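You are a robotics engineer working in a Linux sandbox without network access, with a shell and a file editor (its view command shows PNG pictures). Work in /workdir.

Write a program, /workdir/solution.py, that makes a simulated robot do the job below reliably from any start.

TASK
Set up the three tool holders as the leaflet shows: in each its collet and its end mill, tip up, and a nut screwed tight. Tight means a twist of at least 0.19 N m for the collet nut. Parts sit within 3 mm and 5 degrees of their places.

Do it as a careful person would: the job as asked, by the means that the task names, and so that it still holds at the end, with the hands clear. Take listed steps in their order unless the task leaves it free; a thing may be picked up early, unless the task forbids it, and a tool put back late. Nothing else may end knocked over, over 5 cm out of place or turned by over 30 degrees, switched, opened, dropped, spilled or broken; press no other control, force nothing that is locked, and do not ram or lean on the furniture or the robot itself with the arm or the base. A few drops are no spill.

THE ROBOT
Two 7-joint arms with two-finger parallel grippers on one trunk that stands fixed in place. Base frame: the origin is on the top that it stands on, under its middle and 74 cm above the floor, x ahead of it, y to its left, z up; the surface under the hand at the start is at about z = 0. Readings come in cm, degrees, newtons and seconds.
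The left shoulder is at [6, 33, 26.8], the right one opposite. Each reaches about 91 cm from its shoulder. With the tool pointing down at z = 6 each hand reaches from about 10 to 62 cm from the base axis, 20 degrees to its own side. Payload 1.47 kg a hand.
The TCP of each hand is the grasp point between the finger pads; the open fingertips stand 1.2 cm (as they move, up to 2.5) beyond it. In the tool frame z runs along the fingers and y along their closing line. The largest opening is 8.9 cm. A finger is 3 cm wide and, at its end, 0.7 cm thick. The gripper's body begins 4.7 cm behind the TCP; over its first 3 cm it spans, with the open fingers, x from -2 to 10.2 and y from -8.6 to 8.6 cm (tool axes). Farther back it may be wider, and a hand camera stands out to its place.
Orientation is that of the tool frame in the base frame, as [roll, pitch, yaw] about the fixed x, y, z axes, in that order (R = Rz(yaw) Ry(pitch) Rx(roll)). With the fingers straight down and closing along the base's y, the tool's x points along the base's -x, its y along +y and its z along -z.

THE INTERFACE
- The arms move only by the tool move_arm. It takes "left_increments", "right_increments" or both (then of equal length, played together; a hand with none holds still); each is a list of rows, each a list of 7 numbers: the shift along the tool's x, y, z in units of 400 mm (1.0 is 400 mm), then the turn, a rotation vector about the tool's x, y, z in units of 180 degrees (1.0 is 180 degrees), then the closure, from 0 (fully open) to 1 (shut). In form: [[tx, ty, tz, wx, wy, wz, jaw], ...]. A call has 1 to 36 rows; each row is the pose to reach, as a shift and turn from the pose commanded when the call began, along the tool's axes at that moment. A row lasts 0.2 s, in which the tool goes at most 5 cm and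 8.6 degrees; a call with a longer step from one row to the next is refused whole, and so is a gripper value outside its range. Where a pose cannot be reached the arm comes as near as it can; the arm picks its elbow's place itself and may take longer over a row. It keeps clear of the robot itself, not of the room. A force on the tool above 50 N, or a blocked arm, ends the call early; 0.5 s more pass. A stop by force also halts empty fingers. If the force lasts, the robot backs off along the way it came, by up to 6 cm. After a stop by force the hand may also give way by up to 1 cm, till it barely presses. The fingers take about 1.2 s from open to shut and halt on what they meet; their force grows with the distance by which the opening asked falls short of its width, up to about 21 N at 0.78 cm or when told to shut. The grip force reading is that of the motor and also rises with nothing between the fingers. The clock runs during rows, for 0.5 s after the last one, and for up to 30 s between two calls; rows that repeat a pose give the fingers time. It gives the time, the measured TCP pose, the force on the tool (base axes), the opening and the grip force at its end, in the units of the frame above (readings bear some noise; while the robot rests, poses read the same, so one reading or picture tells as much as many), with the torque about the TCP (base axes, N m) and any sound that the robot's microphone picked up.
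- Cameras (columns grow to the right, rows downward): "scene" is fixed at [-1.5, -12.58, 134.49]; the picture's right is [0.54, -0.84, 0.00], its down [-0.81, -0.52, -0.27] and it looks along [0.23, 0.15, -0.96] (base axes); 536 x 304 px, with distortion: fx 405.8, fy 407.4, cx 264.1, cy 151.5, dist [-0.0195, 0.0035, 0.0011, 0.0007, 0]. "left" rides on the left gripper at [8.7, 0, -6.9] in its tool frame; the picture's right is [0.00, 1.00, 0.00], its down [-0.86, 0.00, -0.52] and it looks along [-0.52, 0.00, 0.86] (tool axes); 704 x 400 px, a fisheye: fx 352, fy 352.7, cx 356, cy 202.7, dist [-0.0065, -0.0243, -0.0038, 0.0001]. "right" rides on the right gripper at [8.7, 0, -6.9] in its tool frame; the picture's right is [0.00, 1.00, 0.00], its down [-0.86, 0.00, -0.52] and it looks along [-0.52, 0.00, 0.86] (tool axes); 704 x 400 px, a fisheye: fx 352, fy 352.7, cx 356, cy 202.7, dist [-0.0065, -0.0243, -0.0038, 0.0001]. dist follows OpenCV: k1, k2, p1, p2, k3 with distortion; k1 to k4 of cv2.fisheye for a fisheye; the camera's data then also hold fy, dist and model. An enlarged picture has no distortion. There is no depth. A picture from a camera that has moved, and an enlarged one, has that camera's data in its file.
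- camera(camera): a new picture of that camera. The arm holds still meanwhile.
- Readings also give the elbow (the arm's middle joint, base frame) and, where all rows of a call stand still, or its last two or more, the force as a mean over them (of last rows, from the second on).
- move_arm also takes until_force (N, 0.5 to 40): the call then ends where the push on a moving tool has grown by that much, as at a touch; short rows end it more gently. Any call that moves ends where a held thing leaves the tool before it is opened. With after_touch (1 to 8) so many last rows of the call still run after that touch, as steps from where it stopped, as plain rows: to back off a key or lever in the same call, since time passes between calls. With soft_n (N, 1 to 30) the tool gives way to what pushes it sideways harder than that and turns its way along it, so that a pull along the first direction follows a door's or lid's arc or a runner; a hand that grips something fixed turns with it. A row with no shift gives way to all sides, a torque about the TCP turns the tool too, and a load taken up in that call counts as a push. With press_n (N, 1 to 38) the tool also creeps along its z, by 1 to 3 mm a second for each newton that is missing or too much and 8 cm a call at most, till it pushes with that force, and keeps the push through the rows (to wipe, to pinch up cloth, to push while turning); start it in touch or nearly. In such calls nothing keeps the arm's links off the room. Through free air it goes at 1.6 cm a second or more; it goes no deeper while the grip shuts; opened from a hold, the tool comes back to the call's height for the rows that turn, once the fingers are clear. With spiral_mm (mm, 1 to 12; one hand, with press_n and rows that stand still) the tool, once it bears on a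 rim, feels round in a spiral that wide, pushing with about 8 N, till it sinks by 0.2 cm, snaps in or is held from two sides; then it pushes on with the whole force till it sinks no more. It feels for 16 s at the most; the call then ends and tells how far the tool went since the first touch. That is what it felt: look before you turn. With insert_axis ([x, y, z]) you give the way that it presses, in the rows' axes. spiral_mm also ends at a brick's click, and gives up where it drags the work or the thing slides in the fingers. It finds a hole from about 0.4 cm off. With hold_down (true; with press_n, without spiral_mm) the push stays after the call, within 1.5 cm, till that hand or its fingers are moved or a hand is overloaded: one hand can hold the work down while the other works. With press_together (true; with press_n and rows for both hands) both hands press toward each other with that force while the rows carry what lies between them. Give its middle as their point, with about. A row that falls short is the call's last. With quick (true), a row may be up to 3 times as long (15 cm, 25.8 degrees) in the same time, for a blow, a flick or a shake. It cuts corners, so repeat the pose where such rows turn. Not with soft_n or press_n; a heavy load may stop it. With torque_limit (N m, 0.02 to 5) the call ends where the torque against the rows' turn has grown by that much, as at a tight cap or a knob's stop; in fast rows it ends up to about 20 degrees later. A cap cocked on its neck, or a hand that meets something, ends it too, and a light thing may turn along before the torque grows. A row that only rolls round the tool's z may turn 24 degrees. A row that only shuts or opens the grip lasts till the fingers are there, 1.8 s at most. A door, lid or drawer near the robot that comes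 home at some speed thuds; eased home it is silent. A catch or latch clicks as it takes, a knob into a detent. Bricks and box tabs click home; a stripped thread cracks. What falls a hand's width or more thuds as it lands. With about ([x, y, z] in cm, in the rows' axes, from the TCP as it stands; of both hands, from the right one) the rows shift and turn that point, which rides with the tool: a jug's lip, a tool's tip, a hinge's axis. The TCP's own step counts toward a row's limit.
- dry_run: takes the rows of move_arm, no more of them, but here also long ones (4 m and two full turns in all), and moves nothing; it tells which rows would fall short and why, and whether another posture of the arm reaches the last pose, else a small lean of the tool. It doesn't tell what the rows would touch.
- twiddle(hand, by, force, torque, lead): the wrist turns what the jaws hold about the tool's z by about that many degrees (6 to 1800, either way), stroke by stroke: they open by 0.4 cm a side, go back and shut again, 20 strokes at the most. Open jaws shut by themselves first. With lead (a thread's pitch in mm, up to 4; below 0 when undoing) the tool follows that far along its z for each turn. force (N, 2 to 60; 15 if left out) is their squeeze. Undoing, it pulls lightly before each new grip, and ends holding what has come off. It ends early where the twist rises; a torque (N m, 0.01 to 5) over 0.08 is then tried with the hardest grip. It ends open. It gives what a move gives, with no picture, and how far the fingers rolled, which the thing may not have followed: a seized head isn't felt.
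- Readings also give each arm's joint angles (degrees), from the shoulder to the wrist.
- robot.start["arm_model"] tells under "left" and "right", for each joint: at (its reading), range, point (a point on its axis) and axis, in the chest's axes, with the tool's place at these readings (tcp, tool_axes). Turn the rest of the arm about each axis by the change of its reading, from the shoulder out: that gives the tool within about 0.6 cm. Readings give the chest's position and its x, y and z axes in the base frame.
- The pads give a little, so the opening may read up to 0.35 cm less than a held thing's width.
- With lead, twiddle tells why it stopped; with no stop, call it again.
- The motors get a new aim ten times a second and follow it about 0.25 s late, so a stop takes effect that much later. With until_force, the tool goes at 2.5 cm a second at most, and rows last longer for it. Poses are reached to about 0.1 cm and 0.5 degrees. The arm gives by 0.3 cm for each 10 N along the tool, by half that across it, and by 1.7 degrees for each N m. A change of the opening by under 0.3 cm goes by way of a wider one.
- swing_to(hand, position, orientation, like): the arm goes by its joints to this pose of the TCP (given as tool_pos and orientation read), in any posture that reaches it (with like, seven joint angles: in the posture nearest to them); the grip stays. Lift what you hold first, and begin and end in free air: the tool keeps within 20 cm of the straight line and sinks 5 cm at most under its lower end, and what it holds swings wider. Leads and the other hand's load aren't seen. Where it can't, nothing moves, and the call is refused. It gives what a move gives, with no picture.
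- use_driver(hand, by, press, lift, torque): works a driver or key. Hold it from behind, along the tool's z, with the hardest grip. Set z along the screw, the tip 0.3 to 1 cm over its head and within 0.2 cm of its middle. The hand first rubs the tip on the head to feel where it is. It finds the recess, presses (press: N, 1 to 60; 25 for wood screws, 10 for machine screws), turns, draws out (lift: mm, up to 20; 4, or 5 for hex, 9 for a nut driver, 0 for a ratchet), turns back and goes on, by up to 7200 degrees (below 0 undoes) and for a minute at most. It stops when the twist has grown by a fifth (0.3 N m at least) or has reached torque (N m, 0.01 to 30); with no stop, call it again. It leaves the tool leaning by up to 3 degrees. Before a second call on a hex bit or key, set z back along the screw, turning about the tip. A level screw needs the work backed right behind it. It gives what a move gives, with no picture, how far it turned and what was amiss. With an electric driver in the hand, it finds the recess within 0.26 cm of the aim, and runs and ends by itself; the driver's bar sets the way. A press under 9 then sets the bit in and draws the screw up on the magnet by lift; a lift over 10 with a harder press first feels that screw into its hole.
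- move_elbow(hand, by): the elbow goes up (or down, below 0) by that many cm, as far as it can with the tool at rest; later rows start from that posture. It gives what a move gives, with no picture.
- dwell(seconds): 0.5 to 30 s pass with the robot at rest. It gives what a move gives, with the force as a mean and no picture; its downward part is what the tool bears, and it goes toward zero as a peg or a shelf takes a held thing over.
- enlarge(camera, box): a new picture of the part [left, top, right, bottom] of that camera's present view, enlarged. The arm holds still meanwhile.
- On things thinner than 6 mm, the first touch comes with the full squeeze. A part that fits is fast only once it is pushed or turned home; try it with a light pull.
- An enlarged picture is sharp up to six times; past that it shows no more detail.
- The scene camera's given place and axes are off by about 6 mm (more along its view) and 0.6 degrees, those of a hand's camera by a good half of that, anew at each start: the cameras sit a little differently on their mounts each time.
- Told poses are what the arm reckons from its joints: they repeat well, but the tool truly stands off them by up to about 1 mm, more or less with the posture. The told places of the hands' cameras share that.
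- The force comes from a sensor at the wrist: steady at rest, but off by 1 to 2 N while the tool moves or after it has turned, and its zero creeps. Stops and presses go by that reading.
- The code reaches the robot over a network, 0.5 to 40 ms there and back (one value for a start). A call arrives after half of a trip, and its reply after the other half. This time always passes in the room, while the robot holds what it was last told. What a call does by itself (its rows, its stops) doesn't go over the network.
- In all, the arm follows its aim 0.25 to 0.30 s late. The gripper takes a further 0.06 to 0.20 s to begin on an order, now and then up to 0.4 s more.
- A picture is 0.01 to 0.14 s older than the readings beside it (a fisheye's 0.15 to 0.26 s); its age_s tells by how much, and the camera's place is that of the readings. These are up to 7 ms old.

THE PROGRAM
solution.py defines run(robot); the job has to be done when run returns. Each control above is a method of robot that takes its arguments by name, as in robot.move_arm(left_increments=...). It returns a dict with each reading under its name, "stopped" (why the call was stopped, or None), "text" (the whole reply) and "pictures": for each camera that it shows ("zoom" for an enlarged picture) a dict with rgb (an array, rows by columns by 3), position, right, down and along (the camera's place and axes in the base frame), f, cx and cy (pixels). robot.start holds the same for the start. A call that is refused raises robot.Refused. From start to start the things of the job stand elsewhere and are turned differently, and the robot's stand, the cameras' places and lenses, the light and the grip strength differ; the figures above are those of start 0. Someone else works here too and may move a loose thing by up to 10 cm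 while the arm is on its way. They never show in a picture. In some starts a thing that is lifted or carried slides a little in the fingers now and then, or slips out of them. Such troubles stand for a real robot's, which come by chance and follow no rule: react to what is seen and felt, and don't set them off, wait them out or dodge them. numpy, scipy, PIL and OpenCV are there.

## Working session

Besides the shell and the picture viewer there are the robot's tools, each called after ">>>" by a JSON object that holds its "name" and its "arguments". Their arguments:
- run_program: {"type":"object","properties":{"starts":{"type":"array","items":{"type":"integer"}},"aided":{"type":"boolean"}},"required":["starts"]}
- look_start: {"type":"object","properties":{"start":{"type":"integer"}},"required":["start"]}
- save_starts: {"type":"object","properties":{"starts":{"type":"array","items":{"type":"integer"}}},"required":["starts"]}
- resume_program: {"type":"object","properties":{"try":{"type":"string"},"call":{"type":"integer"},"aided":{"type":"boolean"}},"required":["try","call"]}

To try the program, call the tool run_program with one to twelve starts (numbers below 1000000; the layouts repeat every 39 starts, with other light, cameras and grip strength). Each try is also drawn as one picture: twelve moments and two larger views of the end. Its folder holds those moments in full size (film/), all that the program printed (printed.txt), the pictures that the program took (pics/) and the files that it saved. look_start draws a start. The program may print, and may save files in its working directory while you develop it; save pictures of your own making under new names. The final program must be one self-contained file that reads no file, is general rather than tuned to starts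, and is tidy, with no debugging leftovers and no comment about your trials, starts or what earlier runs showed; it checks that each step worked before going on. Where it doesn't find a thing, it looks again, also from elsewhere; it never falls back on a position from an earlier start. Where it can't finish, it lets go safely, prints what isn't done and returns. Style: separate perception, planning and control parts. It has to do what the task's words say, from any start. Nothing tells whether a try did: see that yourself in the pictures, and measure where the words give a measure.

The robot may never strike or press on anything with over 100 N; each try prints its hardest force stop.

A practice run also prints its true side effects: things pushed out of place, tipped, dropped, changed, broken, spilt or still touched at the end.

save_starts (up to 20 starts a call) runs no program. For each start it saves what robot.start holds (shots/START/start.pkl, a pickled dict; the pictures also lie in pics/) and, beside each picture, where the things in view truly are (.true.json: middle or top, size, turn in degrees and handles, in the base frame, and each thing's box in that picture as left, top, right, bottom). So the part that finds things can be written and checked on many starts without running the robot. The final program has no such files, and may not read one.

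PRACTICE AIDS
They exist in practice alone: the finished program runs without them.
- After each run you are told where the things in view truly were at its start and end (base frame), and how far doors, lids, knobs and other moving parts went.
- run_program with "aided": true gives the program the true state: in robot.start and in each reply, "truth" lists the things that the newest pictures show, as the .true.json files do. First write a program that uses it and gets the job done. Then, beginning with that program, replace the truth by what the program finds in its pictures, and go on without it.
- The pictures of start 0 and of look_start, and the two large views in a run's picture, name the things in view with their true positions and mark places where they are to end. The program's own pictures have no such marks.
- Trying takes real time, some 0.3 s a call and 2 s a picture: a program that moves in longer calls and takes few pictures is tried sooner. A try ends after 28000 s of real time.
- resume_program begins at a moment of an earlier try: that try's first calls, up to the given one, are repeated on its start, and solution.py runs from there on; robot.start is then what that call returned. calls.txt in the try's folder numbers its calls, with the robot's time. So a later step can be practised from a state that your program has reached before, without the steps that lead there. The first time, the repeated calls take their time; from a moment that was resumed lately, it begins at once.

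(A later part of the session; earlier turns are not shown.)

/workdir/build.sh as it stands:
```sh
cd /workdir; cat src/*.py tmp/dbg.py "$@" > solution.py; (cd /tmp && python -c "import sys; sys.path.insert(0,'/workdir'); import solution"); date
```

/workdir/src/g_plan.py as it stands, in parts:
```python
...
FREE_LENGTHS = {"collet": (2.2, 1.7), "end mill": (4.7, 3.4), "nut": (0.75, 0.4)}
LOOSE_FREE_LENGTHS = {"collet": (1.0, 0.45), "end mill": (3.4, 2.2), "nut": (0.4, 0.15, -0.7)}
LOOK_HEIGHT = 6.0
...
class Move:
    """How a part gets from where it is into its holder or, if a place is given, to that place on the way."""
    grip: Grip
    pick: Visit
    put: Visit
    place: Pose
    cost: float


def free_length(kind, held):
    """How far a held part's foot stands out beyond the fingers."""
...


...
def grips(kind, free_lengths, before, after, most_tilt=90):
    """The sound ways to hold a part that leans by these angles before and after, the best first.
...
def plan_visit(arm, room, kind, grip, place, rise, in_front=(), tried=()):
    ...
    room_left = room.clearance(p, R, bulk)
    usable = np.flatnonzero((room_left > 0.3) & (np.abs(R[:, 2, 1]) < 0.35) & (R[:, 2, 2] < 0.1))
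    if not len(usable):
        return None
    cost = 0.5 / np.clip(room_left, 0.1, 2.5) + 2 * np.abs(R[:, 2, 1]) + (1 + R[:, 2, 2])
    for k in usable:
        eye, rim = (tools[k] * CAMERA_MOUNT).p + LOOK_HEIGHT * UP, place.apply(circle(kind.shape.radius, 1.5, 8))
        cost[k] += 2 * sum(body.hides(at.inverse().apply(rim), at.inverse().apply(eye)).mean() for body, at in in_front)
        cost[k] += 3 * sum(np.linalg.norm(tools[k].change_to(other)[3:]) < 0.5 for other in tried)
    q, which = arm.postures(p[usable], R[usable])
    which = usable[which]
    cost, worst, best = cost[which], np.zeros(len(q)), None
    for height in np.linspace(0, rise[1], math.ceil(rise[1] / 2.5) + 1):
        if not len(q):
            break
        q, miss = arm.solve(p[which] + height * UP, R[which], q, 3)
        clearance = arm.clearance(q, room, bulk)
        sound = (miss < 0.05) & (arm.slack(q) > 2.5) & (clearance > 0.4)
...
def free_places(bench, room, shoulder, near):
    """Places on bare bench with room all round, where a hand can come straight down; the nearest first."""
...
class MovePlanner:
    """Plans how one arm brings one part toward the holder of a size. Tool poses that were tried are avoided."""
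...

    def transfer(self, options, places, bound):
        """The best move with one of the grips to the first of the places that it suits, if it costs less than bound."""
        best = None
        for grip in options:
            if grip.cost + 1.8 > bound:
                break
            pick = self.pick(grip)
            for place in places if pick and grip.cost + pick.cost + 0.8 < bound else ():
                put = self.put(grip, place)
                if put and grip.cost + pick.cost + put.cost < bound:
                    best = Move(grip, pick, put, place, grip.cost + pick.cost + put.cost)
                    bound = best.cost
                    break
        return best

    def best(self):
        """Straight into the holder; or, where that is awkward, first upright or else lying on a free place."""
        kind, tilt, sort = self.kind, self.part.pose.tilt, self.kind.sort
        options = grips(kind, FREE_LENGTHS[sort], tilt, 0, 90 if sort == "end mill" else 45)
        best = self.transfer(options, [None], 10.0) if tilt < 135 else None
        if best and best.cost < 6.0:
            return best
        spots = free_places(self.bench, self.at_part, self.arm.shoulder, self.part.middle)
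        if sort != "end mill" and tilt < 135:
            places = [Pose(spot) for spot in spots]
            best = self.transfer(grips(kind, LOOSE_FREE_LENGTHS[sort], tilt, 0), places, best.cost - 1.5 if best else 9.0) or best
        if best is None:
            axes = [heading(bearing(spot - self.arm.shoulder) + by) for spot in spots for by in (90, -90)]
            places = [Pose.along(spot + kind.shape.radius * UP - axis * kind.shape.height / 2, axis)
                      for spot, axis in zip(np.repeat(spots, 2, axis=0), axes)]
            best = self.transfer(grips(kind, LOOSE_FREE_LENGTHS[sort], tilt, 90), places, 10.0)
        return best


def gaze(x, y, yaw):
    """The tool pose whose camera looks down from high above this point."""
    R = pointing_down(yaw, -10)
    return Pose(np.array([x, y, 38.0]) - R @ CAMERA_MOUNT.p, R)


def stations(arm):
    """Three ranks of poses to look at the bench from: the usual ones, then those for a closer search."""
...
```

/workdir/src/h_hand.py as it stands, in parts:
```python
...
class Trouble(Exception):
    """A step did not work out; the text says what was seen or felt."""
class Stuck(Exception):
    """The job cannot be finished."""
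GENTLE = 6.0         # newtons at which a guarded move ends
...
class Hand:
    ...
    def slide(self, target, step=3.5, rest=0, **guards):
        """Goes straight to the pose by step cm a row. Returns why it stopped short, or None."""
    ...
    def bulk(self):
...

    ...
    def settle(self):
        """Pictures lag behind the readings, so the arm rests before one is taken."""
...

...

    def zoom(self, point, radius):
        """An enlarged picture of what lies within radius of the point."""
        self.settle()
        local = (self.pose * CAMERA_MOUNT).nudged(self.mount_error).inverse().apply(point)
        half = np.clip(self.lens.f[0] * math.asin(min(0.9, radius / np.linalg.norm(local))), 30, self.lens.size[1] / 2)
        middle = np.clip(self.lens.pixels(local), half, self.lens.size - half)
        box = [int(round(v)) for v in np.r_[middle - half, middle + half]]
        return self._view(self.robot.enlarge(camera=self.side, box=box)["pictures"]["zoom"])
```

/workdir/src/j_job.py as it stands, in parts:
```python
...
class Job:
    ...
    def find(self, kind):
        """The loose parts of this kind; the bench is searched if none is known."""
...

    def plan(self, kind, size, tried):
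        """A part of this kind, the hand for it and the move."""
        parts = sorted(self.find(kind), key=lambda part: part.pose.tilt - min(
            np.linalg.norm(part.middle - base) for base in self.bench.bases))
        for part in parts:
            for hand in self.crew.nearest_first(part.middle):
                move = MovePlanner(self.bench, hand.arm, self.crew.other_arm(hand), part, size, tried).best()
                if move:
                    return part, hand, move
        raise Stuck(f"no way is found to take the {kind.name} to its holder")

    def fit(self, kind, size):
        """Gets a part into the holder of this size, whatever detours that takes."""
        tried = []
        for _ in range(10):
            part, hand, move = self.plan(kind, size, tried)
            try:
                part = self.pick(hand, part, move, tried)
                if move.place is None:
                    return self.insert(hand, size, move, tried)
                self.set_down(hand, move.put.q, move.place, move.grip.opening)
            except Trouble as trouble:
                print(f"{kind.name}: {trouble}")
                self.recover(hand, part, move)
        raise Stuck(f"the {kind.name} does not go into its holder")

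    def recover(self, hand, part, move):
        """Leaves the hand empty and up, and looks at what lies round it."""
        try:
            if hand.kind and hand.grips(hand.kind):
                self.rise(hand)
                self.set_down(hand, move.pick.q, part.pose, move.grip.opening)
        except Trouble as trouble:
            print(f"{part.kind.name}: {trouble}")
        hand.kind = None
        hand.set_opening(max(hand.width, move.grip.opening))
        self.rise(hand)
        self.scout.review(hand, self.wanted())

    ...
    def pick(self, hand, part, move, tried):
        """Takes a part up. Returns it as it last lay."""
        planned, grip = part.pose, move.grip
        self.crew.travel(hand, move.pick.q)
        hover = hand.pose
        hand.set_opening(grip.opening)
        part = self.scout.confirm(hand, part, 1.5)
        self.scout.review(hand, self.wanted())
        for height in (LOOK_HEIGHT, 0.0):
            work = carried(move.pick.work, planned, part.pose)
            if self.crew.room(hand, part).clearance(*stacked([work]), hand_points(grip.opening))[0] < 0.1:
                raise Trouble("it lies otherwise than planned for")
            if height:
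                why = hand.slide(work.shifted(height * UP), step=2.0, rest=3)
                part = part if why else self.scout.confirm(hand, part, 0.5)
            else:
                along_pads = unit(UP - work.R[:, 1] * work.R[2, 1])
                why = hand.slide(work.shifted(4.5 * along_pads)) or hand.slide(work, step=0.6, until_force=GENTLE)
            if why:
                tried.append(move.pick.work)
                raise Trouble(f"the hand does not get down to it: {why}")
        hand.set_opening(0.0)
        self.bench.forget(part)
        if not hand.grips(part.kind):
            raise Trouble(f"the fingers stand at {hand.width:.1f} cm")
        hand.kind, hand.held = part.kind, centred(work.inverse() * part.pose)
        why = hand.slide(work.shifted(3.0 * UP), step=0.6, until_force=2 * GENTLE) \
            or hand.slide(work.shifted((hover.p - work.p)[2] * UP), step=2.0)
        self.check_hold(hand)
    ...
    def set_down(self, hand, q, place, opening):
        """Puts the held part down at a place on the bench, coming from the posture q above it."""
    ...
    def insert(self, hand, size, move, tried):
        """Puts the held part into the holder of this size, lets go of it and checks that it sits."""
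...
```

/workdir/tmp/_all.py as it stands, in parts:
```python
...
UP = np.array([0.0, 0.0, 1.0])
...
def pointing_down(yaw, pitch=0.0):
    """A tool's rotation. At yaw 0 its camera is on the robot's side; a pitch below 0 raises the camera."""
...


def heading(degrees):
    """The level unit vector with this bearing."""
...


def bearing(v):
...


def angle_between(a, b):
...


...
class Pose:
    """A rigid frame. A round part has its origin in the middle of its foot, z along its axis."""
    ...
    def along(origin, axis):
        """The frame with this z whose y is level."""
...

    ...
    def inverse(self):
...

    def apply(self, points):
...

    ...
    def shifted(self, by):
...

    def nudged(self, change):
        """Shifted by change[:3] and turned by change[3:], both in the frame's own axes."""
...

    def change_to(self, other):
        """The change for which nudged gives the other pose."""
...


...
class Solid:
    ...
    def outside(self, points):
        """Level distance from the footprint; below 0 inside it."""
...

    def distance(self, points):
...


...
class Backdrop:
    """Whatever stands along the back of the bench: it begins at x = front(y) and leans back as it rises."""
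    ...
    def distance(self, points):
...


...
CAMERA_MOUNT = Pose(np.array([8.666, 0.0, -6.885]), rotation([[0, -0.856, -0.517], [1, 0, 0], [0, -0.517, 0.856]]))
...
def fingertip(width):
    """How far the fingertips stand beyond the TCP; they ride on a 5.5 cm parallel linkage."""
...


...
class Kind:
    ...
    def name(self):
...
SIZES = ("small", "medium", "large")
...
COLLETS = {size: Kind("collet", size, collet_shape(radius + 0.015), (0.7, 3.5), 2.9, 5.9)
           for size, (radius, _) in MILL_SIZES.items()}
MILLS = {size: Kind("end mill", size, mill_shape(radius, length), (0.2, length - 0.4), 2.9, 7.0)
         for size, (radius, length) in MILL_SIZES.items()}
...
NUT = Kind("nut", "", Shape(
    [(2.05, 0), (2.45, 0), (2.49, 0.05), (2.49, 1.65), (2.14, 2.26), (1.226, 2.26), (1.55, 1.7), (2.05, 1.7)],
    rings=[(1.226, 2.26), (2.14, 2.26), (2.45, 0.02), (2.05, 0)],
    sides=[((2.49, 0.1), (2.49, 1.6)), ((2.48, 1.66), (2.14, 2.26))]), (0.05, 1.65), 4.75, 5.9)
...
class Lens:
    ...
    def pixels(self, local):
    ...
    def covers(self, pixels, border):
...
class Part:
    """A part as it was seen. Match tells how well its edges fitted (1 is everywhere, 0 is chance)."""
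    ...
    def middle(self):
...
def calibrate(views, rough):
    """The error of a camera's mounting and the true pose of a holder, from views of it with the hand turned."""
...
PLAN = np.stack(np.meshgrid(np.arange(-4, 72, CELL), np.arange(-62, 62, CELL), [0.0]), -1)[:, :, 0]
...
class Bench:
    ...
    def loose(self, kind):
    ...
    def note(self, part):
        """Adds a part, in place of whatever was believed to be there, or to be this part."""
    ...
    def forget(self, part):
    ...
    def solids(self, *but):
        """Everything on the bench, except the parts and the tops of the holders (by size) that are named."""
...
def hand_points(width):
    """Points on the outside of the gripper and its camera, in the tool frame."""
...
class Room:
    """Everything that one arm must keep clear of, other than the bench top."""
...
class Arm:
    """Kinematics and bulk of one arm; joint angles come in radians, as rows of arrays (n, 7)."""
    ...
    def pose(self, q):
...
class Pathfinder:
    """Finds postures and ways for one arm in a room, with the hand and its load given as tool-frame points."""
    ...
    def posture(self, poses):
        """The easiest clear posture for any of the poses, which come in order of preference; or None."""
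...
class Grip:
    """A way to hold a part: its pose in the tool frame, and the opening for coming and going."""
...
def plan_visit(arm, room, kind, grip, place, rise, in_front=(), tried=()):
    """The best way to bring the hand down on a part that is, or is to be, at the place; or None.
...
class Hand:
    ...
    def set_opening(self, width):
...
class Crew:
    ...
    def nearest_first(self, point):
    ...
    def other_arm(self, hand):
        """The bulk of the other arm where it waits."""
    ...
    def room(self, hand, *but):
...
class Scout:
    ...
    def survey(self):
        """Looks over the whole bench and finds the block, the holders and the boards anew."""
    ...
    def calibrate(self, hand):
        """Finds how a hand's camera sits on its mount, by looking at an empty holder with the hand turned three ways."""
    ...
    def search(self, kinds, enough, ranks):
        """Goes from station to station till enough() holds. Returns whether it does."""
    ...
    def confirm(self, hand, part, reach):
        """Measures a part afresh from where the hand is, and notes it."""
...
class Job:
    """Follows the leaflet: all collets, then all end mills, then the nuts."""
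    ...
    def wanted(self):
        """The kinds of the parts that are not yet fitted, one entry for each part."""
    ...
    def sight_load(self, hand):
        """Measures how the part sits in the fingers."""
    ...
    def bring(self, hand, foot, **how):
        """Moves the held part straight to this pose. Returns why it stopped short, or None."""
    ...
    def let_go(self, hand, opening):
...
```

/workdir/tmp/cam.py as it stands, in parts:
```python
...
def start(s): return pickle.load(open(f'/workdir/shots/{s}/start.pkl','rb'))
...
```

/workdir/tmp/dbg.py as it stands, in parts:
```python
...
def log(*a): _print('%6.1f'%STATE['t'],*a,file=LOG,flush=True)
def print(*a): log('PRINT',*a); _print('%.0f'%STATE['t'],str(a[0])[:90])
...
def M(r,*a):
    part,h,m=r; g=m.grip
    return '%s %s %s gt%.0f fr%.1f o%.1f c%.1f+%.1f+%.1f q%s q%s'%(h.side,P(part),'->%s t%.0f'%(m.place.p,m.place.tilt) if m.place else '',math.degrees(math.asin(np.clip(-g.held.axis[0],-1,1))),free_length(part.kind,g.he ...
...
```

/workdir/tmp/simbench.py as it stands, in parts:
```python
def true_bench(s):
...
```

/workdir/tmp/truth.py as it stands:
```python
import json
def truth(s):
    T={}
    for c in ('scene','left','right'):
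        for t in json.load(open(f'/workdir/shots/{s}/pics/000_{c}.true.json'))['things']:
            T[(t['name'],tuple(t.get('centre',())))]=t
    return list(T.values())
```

```bash
cd /workdir && python - <<'E'
import re
def sub(f,a,b,n=1):
    s=open(f).read(); assert s.count(a)>=1,(f,a); open(f,'w').write(s.replace(a,b) if n==0 else s.replace(a,b,n))
g='src/g_plan.py'
sub(g,'''    """How a part gets from where it is into its holder or, if a place is given, to that place on the way."""
    grip: Grip''','''    """How an arm gets a part from where it is into its holder or, if a place is given, to that place on the way."""
    arm: Arm
    part: Part
    grip: Grip''')
sub(g,'''        cost[k] += 3 * sum(np.linalg.norm(tools[k].change_to(other)[3:]) < 0.5 for other in tried)
''','''        changes = [tools[k].change_to(other) for other in tried]
        cost[k] += 2 * sum(np.linalg.norm(change[:3]) < 3 and np.linalg.norm(change[3:]) < 0.5 for change in changes)
''')
s=open(g).read()
a=s.index('    def transfer(self'); b=s.index('def gaze(')
s=s[:a]+'''    def transfer(self, options, places, bound):
        """The best move with one of the grips to the first of the places that it suits, if it costs less than bound."""
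        best = None
        for grip in options:
            if grip.cost + 1.8 > bound:
                break
            pick = self.pick(grip)
            for place in places if pick and grip.cost + pick.cost + 0.8 < bound else ():
                put = self.put(grip, place)
                if put and grip.cost + pick.cost + put.cost < bound:
                    best = Move(self.arm, self.part, grip, pick, put, place, grip.cost + pick.cost + put.cost)
                    bound = best.cost
                    break
        return best

    @cached_property
    def spots(self):
        return free_places(self.bench, self.at_part, self.arm.shoulder, self.part.middle)

    def upright_places(self):
        return [Pose(spot) for spot in self.spots]

    def lying_places(self):
        shape, places = self.kind.shape, []
        for spot, by in itertools.product(self.spots, (90, -90)):
            axis = heading(bearing(spot - self.arm.shoulder) + by)
            places.append(Pose.along(spot + shape.radius * UP - axis * shape.height / 2, axis))
        return places

    def straight(self, bound):
        sort, tilt = self.kind.sort, self.part.pose.tilt
        options = grips(self.kind, FREE_LENGTHS[sort], tilt, 0, 90 if sort == "end mill" else 45)
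        return self.transfer(options, [None], bound) if tilt < 135 else None

    def stand_up(self, bound):
        sort, tilt = self.kind.sort, self.part.pose.tilt
        options = grips(self.kind, LOOSE_FREE_LENGTHS[sort], tilt, 0)
        return self.transfer(options, self.upright_places(), bound) if tilt < 135 and sort != "end mill" else None

    def lay_down(self, bound):
        options = grips(self.kind, LOOSE_FREE_LENGTHS[self.kind.sort], self.part.pose.tilt, 90)
        return self.transfer(options, self.lying_places(), bound)


def best_move(planners):
    """Straight into the holder; or, where that is awkward, first upright or else lying on a free place."""
    def cheapest(way, bound):
        best = None
        for planner in planners:
            best = way(planner, best.cost - 0.3 if best else bound) or best
            if best and best.cost < 3.5:
                break
        return best

    move = cheapest(MovePlanner.straight, 10.0)
    if move is None or move.cost > 6.0:
        move = cheapest(MovePlanner.stand_up, move.cost - 1.5 if move else 9.0) or move
    return move or cheapest(MovePlanner.lay_down, 10.0)


'''+s[b:]
open(g,'w').write(s)
h='src/h_hand.py'
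sub(h,'''    def zoom(self, point, radius):
        """An enlarged picture of what lies within radius of the point."""
        self.settle()
        local = (self.pose * CAMERA_MOUNT).nudged(self.mount_error).inverse().apply(point)
''','''    def _from_camera(self, point):
        return (self.pose * CAMERA_MOUNT).nudged(self.mount_error).inverse().apply(point)

    def faces(self, point):
        """Whether the point is well inside the camera's picture."""
        return self.lens.covers(self.lens.pixels(self._from_camera(point)), 50)

    def zoom(self, point, radius):
        """An enlarged picture of what lies within radius of the point."""
        self.settle()
        local = self._from_camera(point)
''')
j='src/j_job.py'
s=open(j).read()
a=s.index('    def plan(self'); b=s.index('    def recover(')
s=s[:a]+'''    def plan(self, kind, size, tried):
        """The best move for a part of this kind, and the hand that is to make it."""
        parts = sorted(self.find(kind), key=lambda part: part.pose.tilt - min(
            np.linalg.norm(part.middle - base) for base in self.bench.bases))
        move = best_move([MovePlanner(self.bench, hand.arm, self.crew.other_arm(hand), part, size, tried)
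                          for part in parts for hand in self.crew.nearest_first(part.middle)])
        if move is None:
            raise Stuck(f"no way is found to take the {kind.name} to its holder")
        return move, next(hand for hand in self.crew.hands if hand.arm is move.arm)

    def fit(self, kind, size):
        """Gets a part into the holder of this size, whatever detours that takes."""
        tried = []
        for _ in range(10):
            move, hand = self.plan(kind, size, tried)
            part = move.part
            try:
                part = self.pick(hand, part, move, tried)
                if move.place is None:
                    return self.insert(hand, size, move, tried)
                self.set_down(hand, move.put.q, move.place, move.grip.opening)
            except Trouble as trouble:
                print(f"{kind.name}: {trouble}")
                self.recover(hand, part, move)
        raise Stuck(f"the {kind.name} does not go into its holder")

'''+s[b:]
open(j,'w').write(s)
sub(j,'''        part = self.scout.confirm(hand, part, 1.5)
        self.scout.review''','''        if not hand.faces(part.middle):
            hand.slide(move.pick.work.shifted(LOOK_HEIGHT * UP), step=0.6, rest=3, until_force=GENTLE)
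        tried.append(move.pick.work)
        part = self.scout.confirm(hand, part, 1.5)
        self.scout.review''')
sub(j,'''                tried.append(move.pick.work)
                raise Trouble(f"the hand does not get down to it''','''                raise Trouble(f"the hand does not get down to it''')
d='tmp/dbg.py'
sub(d,"part,h,m=r; g=m.grip","m,h=r; part=m.part; g=m.grip")
E
cat > tmp/t12.py <<'E'
exec(open('/workdir/tmp/lib.py').read()); exec(open('/workdir/tmp/simbench.py').read())
import time
st=start(0); A={k:Arm(st,k) for k in('left','right')}
W={k:Pathfinder(a,Room([],Backdrop(),[]),hand_points(8.88)).posture([stations(a)[0][-1]]) for k,a in A.items()}
O={'left':A['right'].bulk(W['right']),'right':A['left'].bulk(W['left'])}
def S(m):
    g=m.grip; k=m.part.kind
    return f"{'L' if m.arm is A['left'] else 'R'} {k.name[:8]} ({m.part.middle[0]:.0f},{m.part.middle[1]:.0f}) t{m.part.pose.tilt:.0f} {'->%.0f '%m.place.tilt if m.place else ''}gt{math.degrees(math.asin(-g.held.axis[0])):.0f} fr{free_length(k,g.held):.1f} o{g.opening-2*k.shape.radius:.1f} c{g.cost:.1f}+{m.pick.cost:.1f}+{m.put.cost:.1f}"
def bench(s):
    B=true_bench(s)
    B.bare=(B.backdrop.distance(PLAN)>0)&(PLAN[...,0]>0)&(np.abs(PLAN[...,1])<55)
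    for so in B.solids(): B.bare&=so.outside(PLAN)>0
    return B
def mv(B,parts,size): return best_move([MovePlanner(B,A[h],O[h],p,size,[]) for p in parts for h in sorted(A,key=lambda h:np.linalg.norm(A[h].shoulder-p.middle))])
if __name__=='__main__' and len(sys.argv)>1:
  for s in map(int,sys.argv[1:]):
    B=bench(s); t0=time.time(); out=[]
    for k,size in [(K[z],z) for K in (COLLETS,MILLS) for z in SIZES]+[(NUT,z) for z in SIZES]:
        for step in range(3):
            if not B.loose(k): break
            m=mv(B,B.loose(k),size)
            if m is None: out.append(f'{k.name} NONE'); break
            B.forget(m.part)
            if m.cost>4.2 or m.place or step: out.append(S(m))
            if not m.place: break
            B.parts.append(Part(k,m.place,1))
        B.fitted[size].append(k)
    if out: print(s,'%.0fs'%(time.time()-t0),' | '.join(out),flush=True)
E
(OMP_NUM_THREADS=1 python tmp/t12.py $(seq 0 19) > tmp/a.txt &  OMP_NUM_THREADS=1 python tmp/t12.py $(seq 20 38) > tmp/b.txt; wait); cat tmp/a.txt tmp/b.txt; sh build.sh
```

```text
2 9s L nut (20,30) t10 gt30 fr0.4 o1.6 c2.3+1.4+0.8
4 11s L nut (23,31) t10 gt30 fr0.4 o1.6 c2.3+1.3+0.9
6 5s L nut (21,33) t11 gt30 fr0.4 o1.6 c2.3+1.6+0.8
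7 7s L nut (25,32) t0 gt20 fr0.4 o1.6 c2.4+1.6+0.8
9 7s L large co (34,19) t90 ->0 gt45 fr1.0 o1.6 c2.7+2.1+1.0 | L large co (36,13) t0 gt-0 fr2.2 o1.6 c0.1+0.7+0.8
10 10s L nut (21,43) t0 gt20 fr0.4 o1.6 c2.4+1.3+0.7
12 15s L medium c (49,24) t90 ->90 gt75 fr0.5 o0.8 c2.4+2.0+0.9 | L medium c (52,19) t90 ->0 gt45 fr1.0 o1.6 c2.7+1.6+1.3 | L medium c (52,19) t0 gt-0 fr2.2 o1.6 c0.1+0.8+0.7
13 17s R medium c (49,17) t90 ->0 gt-60 fr1.0 o1.6 c2.8+1.7+2.6 | R medium c (50,-12) t0 gt-0 fr2.2 o1.6 c0.1+0.7+0.6
15 7s L nut (20,26) t11 gt30 fr0.4 o1.6 c2.3+1.4+0.8
16 6s L nut (18,35) t0 gt30 fr0.4 o1.6 c2.6+1.2+0.8
18 10s L small co (16,30) t0 gt30 fr2.2 o1.6 c1.8+1.7+0.9 | L nut (16,23) t11 gt30 fr0.4 o1.6 c2.3+2.6+0.7
19 24s L medium c (38,8) t90 ->90 gt-90 fr0.5 o1.6 c0.8+2.4+1.2 | L medium c (17,8) t90 ->0 gt45 fr1.0 o1.6 c2.7+1.7+1.2 | L medium c (16,8) t0 gt-0 fr2.2 o1.6 c0.1+1.1+0.7 | L nut (26,30) t18 gt10 fr0.4 o1.6 c1.5+2.1+0.7
20 8s L large co (35,42) t90 ->0 gt45 fr1.0 o1.6 c2.7+1.6+1.0 | L large co (40,46) t0 gt-0 fr2.2 o1.6 c0.1+0.7+0.6 | L nut (18,35) t0 gt30 fr0.4 o1.6 c2.6+1.1+0.8
22 9s L nut (17,40) t11 gt20 fr0.4 o1.6 c2.1+1.9+0.7 | L nut (16,30) t12 gt45 fr0.4 o1.6 c3.2+1.6+1.1
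23 6s L nut (20,34) t10 gt30 fr0.4 o1.6 c2.3+1.5+0.9
24 8s L nut (17,33) t0 gt30 fr0.4 o1.6 c2.6+1.3+0.8
26 11s L nut (19,36) t12 gt30 fr0.4 o1.6 c2.3+1.8+0.9
27 5s L small co (11,24) t0 gt30 fr2.2 o1.6 c1.8+1.6+0.8
30 10s L nut (13,22) t0 gt30 fr0.4 o1.6 c2.6+1.2+0.9
32 10s L nut (26,29) t0 gt10 fr0.4 o1.6 c1.5+2.3+0.7
33 10s L nut (16,26) t12 gt45 fr0.4 o1.6 c3.2+1.4+1.2
34 14s L medium c (28,33) t90 ->0 gt45 fr1.0 o1.6 c2.7+2.4+0.9 | L medium c (28,43) t0 gt-0 fr2.2 o1.6 c0.1+1.2+0.7 | L large co (34,34) t90 ->0 gt-60 fr1.0 o1.6 c2.8+1.3+1.7 | L large co (32,44) t0 gt-0 fr2.2 o1.6 c0.1+0.9+0.6
35 9s L nut (22,39) t0 gt20 fr0.4 o1.6 c2.4+1.1+0.8
38 19s L small co (14,12) t90 ->0 gt45 fr1.0 o1.6 c2.7+2.2+0.9 | L small co (29,31) t0 gt-0 fr2.2 o1.6 c0.1+1.4+0.7 | L medium c (31,5) t46 ->0 gt45 fr1.0 o1.6 c2.1+1.3+1.4 | L medium c (44,13) t0 gt-0 fr2.2 o1.6 c0.1+0.7+0.7 | L nut (16,26) t0 gt30 fr0.4 o1.6 c2.6+1.2+1.0
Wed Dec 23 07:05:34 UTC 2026
```

```bash
cd /workdir && cat > tmp/t14.py <<'E'
exec(open('/workdir/tmp/lib.py').read())
for g in grips(NUT,FREE_LENGTHS['nut'],0,0,45):
    if g.opening<6: continue
    tip=fingertip(4.98); c=g.held.inverse().apply([[-1.5,0,tip],[1.5,0,tip]]); low=c[c[:,2].argmin()]; hi=c[c[:,2].argmax()]
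    gt=math.degrees(math.asin(-g.held.axis[0]))
    if gt>=0: print('gt%.0f fr%.2f cost %.2f'%(gt,free_length(NUT,g.held),g.cost),'low corner',low,'other',hi)
print(fingertip(4.98),fingertip(3),fingertip(0),fingertip(8.88))
E
python tmp/t14.py
```

```text
gt-0 fr0.75 cost 0.50 low corner [1.5  0.   0.75] other [1.5  0.   0.75]
gt-0 fr0.40 cost 0.80 low corner [1.5 0.  0.4] other [1.5 0.  0.4]
gt-0 fr0.75 cost 0.80 low corner [2.1  0.   0.75] other [2.1  0.   0.75]
gt-0 fr0.75 cost 0.80 low corner [0.9  0.   0.75] other [0.9  0.   0.75]
gt-0 fr0.40 cost 1.10 low corner [2.1 0.  0.4] other [2.1 0.  0.4]
gt-0 fr0.40 cost 1.10 low corner [0.9 0.  0.4] other [0.9 0.  0.4]
gt10 fr0.40 cost 1.54 low corner [-1.48  0.    0.42] other [1.48 0.   0.94]
gt10 fr0.40 cost 1.74 low corner [-0.88  0.    0.42] other [2.08 0.   0.94]
gt10 fr0.40 cost 1.99 low corner [-2.08  0.    0.42] other [0.88 0.   0.94]
gt20 fr0.40 cost 2.41 low corner [-0.81  0.    0.43] other [2.01 0.   1.46]
gt30 fr0.40 cost 2.62 low corner [-0.2   0.    0.45] other [2.4  0.   1.95]
gt30 fr0.40 cost 2.92 low corner [-0.6   0.    0.45] other [2.   0.   1.95]
gt45 fr0.40 cost 3.61 low corner [0.04 0.   0.47] other [2.16 0.   2.59]
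2.263040091050039 2.4664020159516262 2.4270204532505684 1.203426102597736
```

```bash
cd /workdir && cat > tmp/exp1.py <<'E'

def corner_grip(tilt,d,f):
    R=pointing_down(0,tilt); tip=fingertip(4.98)
    c=min(([x,0,tip] for x in(-1.5,1.5)),key=lambda p:(R@p)[2]); s=np.sign(tilt)
    return Grip(Pose(np.array([-s*d,0,f])-R@c,R).inverse(),6.58,0)
def exp(self):
    self.scout.survey(); hand=self.crew.hands[0]; self.scout.calibrate(hand)
    self.scout.search(self.wanted(), self.all_found, [0])
    move,h=self.plan(NUT,'small',[])
    pl=MovePlanner(self.bench,hand.arm,self.crew.other_arm(hand),move.part,'small',[])
    spots=free_places(self.bench,pl.at_part,hand.arm.shoulder,np.array([30,42,0.]))
    move=pl.transfer(grips(NUT,[.75,.4],move.part.pose.tilt,0),[Pose(s) for s in spots],20)
    self.pick(hand,move.part,move,[]); self.set_down(hand,move.put.q,move.place,6.58)
    for combo in [(30,.2,.45),(30,.6,.2),(30,.9,.2),(30,.4,.2),(45,0,.2),(45,.3,.2),(45,0,.45),(20,.8,.2),(20,.4,.2),(30,.2,.45),(30,.6,.2),(45,0,.2),(-30,.6,.2)]:
        part=min(self.bench.loose(NUT),key=lambda p:np.linalg.norm(p.middle-move.place.p))
        g=corner_grip(*combo)
        v=plan_visit(hand.arm,self.crew.room(hand,part),NUT,g,part.pose,(7,8))
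        log('COMBO',combo,v is not None)
        if v is None: continue
        m=Move(hand.arm,part,g,v,v,part.pose,0)
        try:
            part=self.pick(hand,part,m,[]); self.sight_load(hand)
            log('RESULT',combo,'w',hand.width,'held',hand.held.p-g.held.p,'turn %.1f'%angle_between(hand.held.axis,g.held.axis))
            self.bring(hand,part.pose.shifted(1.5*UP),step=2); self.bring(hand,part.pose.shifted(-.3*UP),step=.3,until_force=3)
            self.bench.note(Part(NUT,hand.pose*hand.held,.5)); self.let_go(hand,6.58); hand.slide(hand.pose.shifted(7*UP))
        except Trouble as t:
            log('RESULT',combo,t); hand.kind=None; hand.set_opening(6.58); self.bench.note(part); hand.slide(hand.pose.shifted(3*UP))
Job.run=exp
Job.left_to_do=lambda s:[]
E
sh build.sh tmp/exp1.py
```

```text
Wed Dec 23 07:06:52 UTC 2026
```

>>> {"name": "run_program", "arguments": {"starts": [3,5,8], "aided": true}}

```text
start 3: the program ran to its end; ended at 377 s after 323 calls; force stops 0; side effects: none; picture: runs/016_start3/film.png
truly, at the start (base frame, cm): setting block middle [27.4, 5.1, 6.7], turned -166.0 degrees; small collet middle [28.7, 41.0, 2.1], turned 39.0 degrees; small end mill middle [26.4, -16.4, 4.6], turned -86.0 degrees; medium collet middle [46.3, 42.9, 2.1], turned -74.0 degrees; medium end mill middle [33.6, -18.9, 5.0], turned -86.0 degrees; large collet middle [48.9, 11.7, 2.1], turned 34.0 degrees; large end mill middle [40.8, -21.4, 5.4], turned -86.0 degrees; collet nut middle [30.0, 31.4, 2.0], turned 76.0 degrees; collet nut middle [18.9, 26.6, 1.1], turned 66.0 degrees; collet nut middle [38.2, 30.4, 1.9], turned 57.0 degrees; end mill board middle [33.2, -18.9, 1.7], turned -86.0 degrees; blue t-shirt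 middle [61.9, -34.3, 4.4], its own corners (two of the hem, then the upper outer ends) [[61.8, -22.0, 0.2], [62.6, -36.2, 0.1], [52.3, -24.1, 0.1], [67.6, -27.1, 0.1]], the middle of its top edge [58.5, -47.9, 0.5], 13% lying open; leaflet middle [64.7, 11.9, 13.3], turned -95.0 degrees; collet board middle [33.5, 30.5, 0.9], turned -90.0 degrees
truly, at the end (base frame, cm): setting block middle [27.4, 5.1, 6.7], turned -166.0 degrees; small collet middle [28.7, 41.0, 2.1], turned 39.0 degrees; small end mill middle [26.4, -16.4, 4.6], turned -86.0 degrees; medium collet middle [46.3, 42.9, 2.1], turned -74.0 degrees; medium end mill middle [33.6, -18.9, 5.0], turned -86.0 degrees; large collet middle [48.9, 11.7, 2.1], turned 34.0 degrees; large end mill middle [40.8, -21.4, 5.4], turned -86.0 degrees; collet nut middle [30.0, 31.4, 2.0], turned 76.0 degrees; collet nut middle [18.9, 26.6, 1.1], turned 66.0 degrees; collet nut middle [34.2, 50.9, 1.1], turned 169.0 degrees; collet board middle [33.5, 30.5, 0.9], turned -90.0 degrees; end mill board middle [33.2, -18.9, 1.7], turned -86.0 degrees; grey t-shirt middle [61.4, 45.2, 5.4], its own corners (two of the hem, then the upper outer ends) [[58.5, 36.4, 0.2], [60.3, 41.2, 0.1], [67.5, 34.9, 1.7], [65.7, 38.0, 0.5]], the middle of its top edge [61.9, 48.2, 9.8], 10% lying open; blue t-shirt middle [61.9, -34.3, 4.4], its own corners (two of the hem, then the upper outer ends) [[61.8, -22.0, 0.2], [62.6, -36.2, 0.1], [52.3, -24.1, 0.1], [67.6, -27.1, 0.1]], the middle of its top edge [58.5, -47.9, 0.5], 13% lying open
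377 All three holders are set up and tight.

start 5: the program ran to its end; ended at 373 s after 324 calls; force stops 0; side effects: none; picture: runs/016_start5/film.png
truly, at the start (base frame, cm): setting block middle [20.9, 5.2, 6.7], turned 73.0 degrees; small collet middle [43.9, 28.2, 2.9], turned 113.0 degrees; small end mill middle [26.9, -16.5, 4.6], turned -90.0 degrees; medium collet middle [31.6, 42.1, 2.1], turned -131.0 degrees; medium end mill middle [33.9, -19.5, 5.0], turned -90.0 degrees; large collet middle [42.4, 22.4, 2.9], turned 165.0 degrees; large end mill middle [40.9, -22.5, 5.4], turned -90.0 degrees; collet nut middle [44.9, 14.3, 1.1], turned -44.0 degrees; collet nut middle [43.8, 4.4, 1.1], turned 173.0 degrees; collet nut middle [44.1, 41.8, 1.1], turned 17.0 degrees; leaflet middle [66.4, 2.8, 13.3], turned -89.0 degrees; end mill board middle [33.5, -19.5, 1.7], turned -90.0 degrees; collet board middle [33.5, 30.5, 0.9], turned -90.0 degrees; blue t-shirt middle [61.9, -34.3, 4.4], its own corners (two of the hem, then the upper outer ends) [[61.8, -22.0, 0.2], [62.6, -36.2, 0.1], [52.3, -24.1, 0.1], [67.6, -27.1, 0.1]], the middle of its top edge [58.5, -47.9, 0.5], 13% lying open
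truly, at the end (base frame, cm): setting block middle [20.9, 5.2, 6.7], turned 73.0 degrees; small collet middle [43.9, 28.2, 2.9], turned 113.0 degrees; small end mill middle [26.9, -16.5, 4.6], turned -90.0 degrees; medium collet middle [31.6, 42.1, 2.1], turned -131.0 degrees; medium end mill middle [33.9, -19.5, 5.0], turned -90.0 degrees; large collet middle [42.4, 22.4, 2.9], turned 165.0 degrees; large end mill middle [40.9, -22.5, 5.4], turned -90.0 degrees; collet nut middle [44.9, 14.3, 1.1], turned -44.0 degrees; collet nut middle [28.4, 52.4, 1.1], turned -108.0 degrees; collet nut middle [44.1, 41.8, 1.1], turned 17.0 degrees; collet board middle [33.5, 30.5, 0.9], turned -90.0 degrees; end mill board middle [33.5, -19.5, 1.7], turned -90.0 degrees; grey t-shirt middle [61.4, 45.2, 5.4], its own corners (two of the hem, then the upper outer ends) [[58.5, 36.4, 0.2], [60.3, 41.2, 0.1], [67.5, 34.9, 1.7], [65.7, 38.0, 0.5]], the middle of its top edge [61.9, 48.2, 9.8], 10% lying open; blue t-shirt middle [61.9, -34.3, 4.4], its own corners (two of the hem, then the upper outer ends) [[61.8, -22.0, 0.2], [62.6, -36.2, 0.1], [52.3, -24.1, 0.1], [67.6, -27.1, 0.1]], the middle of its top edge [58.5, -47.9, 0.5], 13% lying open
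373 All three holders are set up and tight.

start 8: the program ran to its end; ended at 402 s after 328 calls; force stops 0; side effects: none; picture: runs/016_start8/film.png
truly, at the start (base frame, cm): setting block middle [32.0, -6.8, 6.7], turned -89.0 degrees; small collet middle [20.3, 16.3, 2.1], turned -123.0 degrees; small end mill middle [27.5, -26.3, 4.6], turned -93.0 degrees; medium collet middle [46.0, 25.1, 2.1], turned -159.0 degrees; medium end mill middle [34.3, -29.6, 5.0], turned -93.0 degrees; large collet middle [33.2, 18.5, 3.0], turned -160.0 degrees; large end mill middle [41.2, -32.9, 5.4], turned -93.0 degrees; collet nut middle [48.0, 7.6, 1.1], turned -71.0 degrees; collet nut middle [35.9, 33.5, 1.1], turned -116.0 degrees; collet nut middle [19.3, 27.6, 1.1], turned 50.0 degrees; leaflet middle [64.4, -9.9, 13.3], turned -93.0 degrees; end mill board middle [33.9, -29.6, 1.7], turned -93.0 degrees; collet board middle [33.5, 20.5, 0.9], turned -90.0 degrees; grey t-shirt middle [61.4, 35.2, 5.4], its own corners (two of the hem, then the upper outer ends) [[58.5, 26.4, 0.2], [60.3, 31.2, 0.1], [67.6, 24.9, 1.7], [65.7, 27.9, 0.5]], the middle of its top edge [61.9, 38.1, 9.8], 10% lying open
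truly, at the end (base frame, cm): setting block middle [32.0, -6.8, 6.7], turned -89.0 degrees; small collet middle [20.3, 16.3, 2.1], turned -123.0 degrees; small end mill middle [27.5, -26.3, 4.6], turned -93.0 degrees; medium collet middle [46.0, 25.1, 2.1], turned -159.0 degrees; medium end mill middle [34.3, -29.6, 5.0], turned -93.0 degrees; large collet middle [33.2, 18.5, 3.0], turned -160.0 degrees; large end mill middle [41.2, -32.9, 5.4], turned -93.0 degrees; collet nut middle [30.3, 44.2, 1.1], turned -16.0 degrees; collet nut middle [35.9, 33.5, 1.1], turned -116.0 degrees; collet nut middle [19.3, 27.6, 1.1], turned 50.0 degrees; end mill board middle [33.9, -29.6, 1.7], turned -93.0 degrees; collet board middle [33.5, 20.5, 0.9], turned -90.0 degrees; grey t-shirt middle [61.4, 35.2, 5.4], its own corners (two of the hem, then the upper outer ends) [[58.5, 26.4, 0.2], [60.3, 31.2, 0.1], [67.6, 24.9, 1.7], [65.7, 27.9, 0.5]], the middle of its top edge [61.9, 38.1, 9.8], 10% lying open; blue t-shirt middle [61.9, -44.3, 4.4], its own corners (two of the hem, then the upper outer ends) [[61.8, -32.0, 0.2], [62.6, -46.2, 0.1], [52.3, -34.2, 0.1], [67.6, -37.2, 0.1]], the middle of its top edge [58.5, -58.0, 0.5], 13% lying open
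402 All three holders are set up and tight.
```

```bash
cd /workdir && for s in 3 5 8; do echo $s; grep "RESULT\|TRUTH\|False\|left the tool" runs/016_start$s/log.txt | cut -c1-150; done
```

```text
3
 103.3 TRUTH collet nut now [33.6 50.4  1.1] t 0 before [array([30. , 31.4,  2. ]), array([18.9, 26.6,  1.1]), array([38.2, 30.4,  1.9])]
 120.0 RESULT (30, 0.2, 0.45) w 4.97 held [-0.05 -0.    0.06] turn 0.1
 140.4 RESULT (30, 0.6, 0.2) w 4.97 held [-0.13 -0.    0.08] turn 0.4
 160.6 RESULT (30, 0.9, 0.2) w 4.91 held [-0.07 -0.    0.07] turn 0.3
 180.8 RESULT (30, 0.4, 0.2) w 4.97 held [-0.15 -0.01  0.12] turn 0.5
 201.1 RESULT (45, 0, 0.2) w 4.97 held [-0.08 -0.01  0.07] turn 0.3
 221.4 RESULT (45, 0.3, 0.2) w 4.97 held [-0.04 -0.    0.11] turn 0.4
 241.4 RESULT (45, 0, 0.45) w 4.97 held [-0.05 -0.    0.09] turn 0.1
 261.8 RESULT (20, 0.8, 0.2) w 4.97 held [-0.07 -0.01  0.08] turn 0.2
 281.6 RESULT (20, 0.4, 0.2) w 4.91 held [-0.09 -0.    0.01] turn 0.3
 286.4 TRUTH collet nut now [34.1 50.7  1.1] t 0 before [array([18.9, 26.6,  1.1]), array([38.2, 30.4,  1.9]), array([33.6, 50.4,  1.1])]
 301.6 RESULT (30, 0.2, 0.45) w 4.97 held [-0.01 -0.01  0.  ] turn 0.4
 321.8 RESULT (30, 0.6, 0.2) w 4.97 held [-0.    0.    0.01] turn 0.2
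 342.0 RESULT (45, 0, 0.2) w 5.0 held [-0.02 -0.    0.  ] turn 0.1
 365.1 RESULT (-30, 0.6, 0.2) w 4.97 held [ 0.12 -0.   -0.02] turn 0.5
5
 103.3 TRUTH collet nut now [27.5 52.1  1.1] t 0 before [array([44.9, 14.3,  1.1]), array([43.8,  4.4,  1.1]), array([44.1, 41.8,  1.1])]
 119.5 RESULT (30, 0.2, 0.45) w 4.87 held [-0.08 -0.    0.07] turn 0.1
 139.5 RESULT (30, 0.6, 0.2) w 4.99 held [-0.08 -0.    0.09] turn 0.2
 159.5 RESULT (30, 0.9, 0.2) w 4.96 held [-0.08 -0.    0.01] turn 0.1
 179.4 RESULT (30, 0.4, 0.2) w 4.93 held [-0.09  0.    0.09] turn 0.2
 199.2 RESULT (45, 0, 0.2) w 4.96 held [-0.06 -0.01  0.04] turn 0.2
 219.1 RESULT (45, 0.3, 0.2) w 4.93 held [-0.07 -0.    0.11] turn 0.3
 223.7 TRUTH collet nut now [28.1 52.2  1.1] t 0 before [array([43.8,  4.4,  1.1]), array([44.1, 41.8,  1.1]), array([27.5, 52.1,  1.1])]
 238.6 RESULT (45, 0, 0.45) w 4.93 held [-0.    0.01  0.07] turn 0.3
 259.1 RESULT (20, 0.8, 0.2) w 4.99 held [-0.05 -0.02  0.08] turn 0.2
 278.8 RESULT (20, 0.4, 0.2) w 4.99 held [ 0.    0.   -0.03] turn 0.4
 298.9 RESULT (30, 0.2, 0.45) w 4.96 held [-0.08 -0.    0.08] turn 0.2
 318.7 RESULT (30, 0.6, 0.2) w 4.93 held [-0.08  0.    0.12] turn 0.2
 338.6 RESULT (45, 0, 0.2) w 4.99 held [0.01 0.01 0.1 ] turn 0.4
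 360.9 RESULT (-30, 0.6, 0.2) w 4.93 held [ 0.03 -0.02  0.01] turn 0.3
8
 132.0 TRUTH collet nut now [30.4 43.   1.1] t 0 before [array([48. ,  7.6,  1.1]), array([35.9, 33.5,  1.1]), array([19.3, 27.6,  1.1])]
 149.0 RESULT (30, 0.2, 0.45) w 4.88 held [-0.07 -0.02  0.07] turn 0.1
 169.6 RESULT (30, 0.6, 0.2) w 4.97 held [-0.09 -0.02  0.11] turn 0.4
 190.0 RESULT (30, 0.9, 0.2) w 4.97 held [-0.08 -0.02  0.02] turn 0.3
 210.6 RESULT (30, 0.4, 0.2) w 4.97 held [-0.05 -0.02  0.03] turn 0.2
 231.3 RESULT (45, 0, 0.2) w 4.92 held [-0.08 -0.03  0.06] turn 0.2
 236.1 TRUTH collet nut now [30.9 43.2  1.1] t 0 before [array([35.9, 33.5,  1.1]), array([19.3, 27.6,  1.1]), array([30.4, 43. ,  1.1])]
 251.8 RESULT (45, 0.3, 0.2) w 4.92 held [-0.06 -0.02  0.08] turn 0.2
 272.4 RESULT (45, 0, 0.45) w 4.92 held [-0.04 -0.02  0.09] turn 0.1
 293.2 RESULT (20, 0.8, 0.2) w 4.99 held [-0.09 -0.02  0.09] turn 0.3
 313.4 TRUTH collet nut now [30.  44.   1.1] t 0 before [array([19.3, 27.6,  1.1]), array([30.4, 43. ,  1.1]), array([30.9, 43.2,  1.1])]
 313.4     move_arm left [31.03, 43.09, 10.8] F [0.1, 0.1, -0.1] w 0.0 stopped in row 3 (left hand): the held thing left the tool; the commanded pose 
 313.4 RESULT (20, 0.4, 0.2) it has slipped out of the fingers
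 330.7 RESULT (30, 0.2, 0.45) w 4.97 held [-0.05 -0.02  0.15] turn 0.1
 351.4 RESULT (30, 0.6, 0.2) w 4.99 held [-0.08 -0.02  0.04] turn 0.2
 371.9 RESULT (45, 0, 0.2) w 4.92 held [-0.02 -0.02  0.02] turn 0.1
 394.9 RESULT (-30, 0.6, 0.2) w 4.92 held [ 0.01 -0.02 -0.01] turn 0.1
```

```bash
cd /workdir && sh build.sh
```

```text
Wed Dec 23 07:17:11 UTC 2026
```

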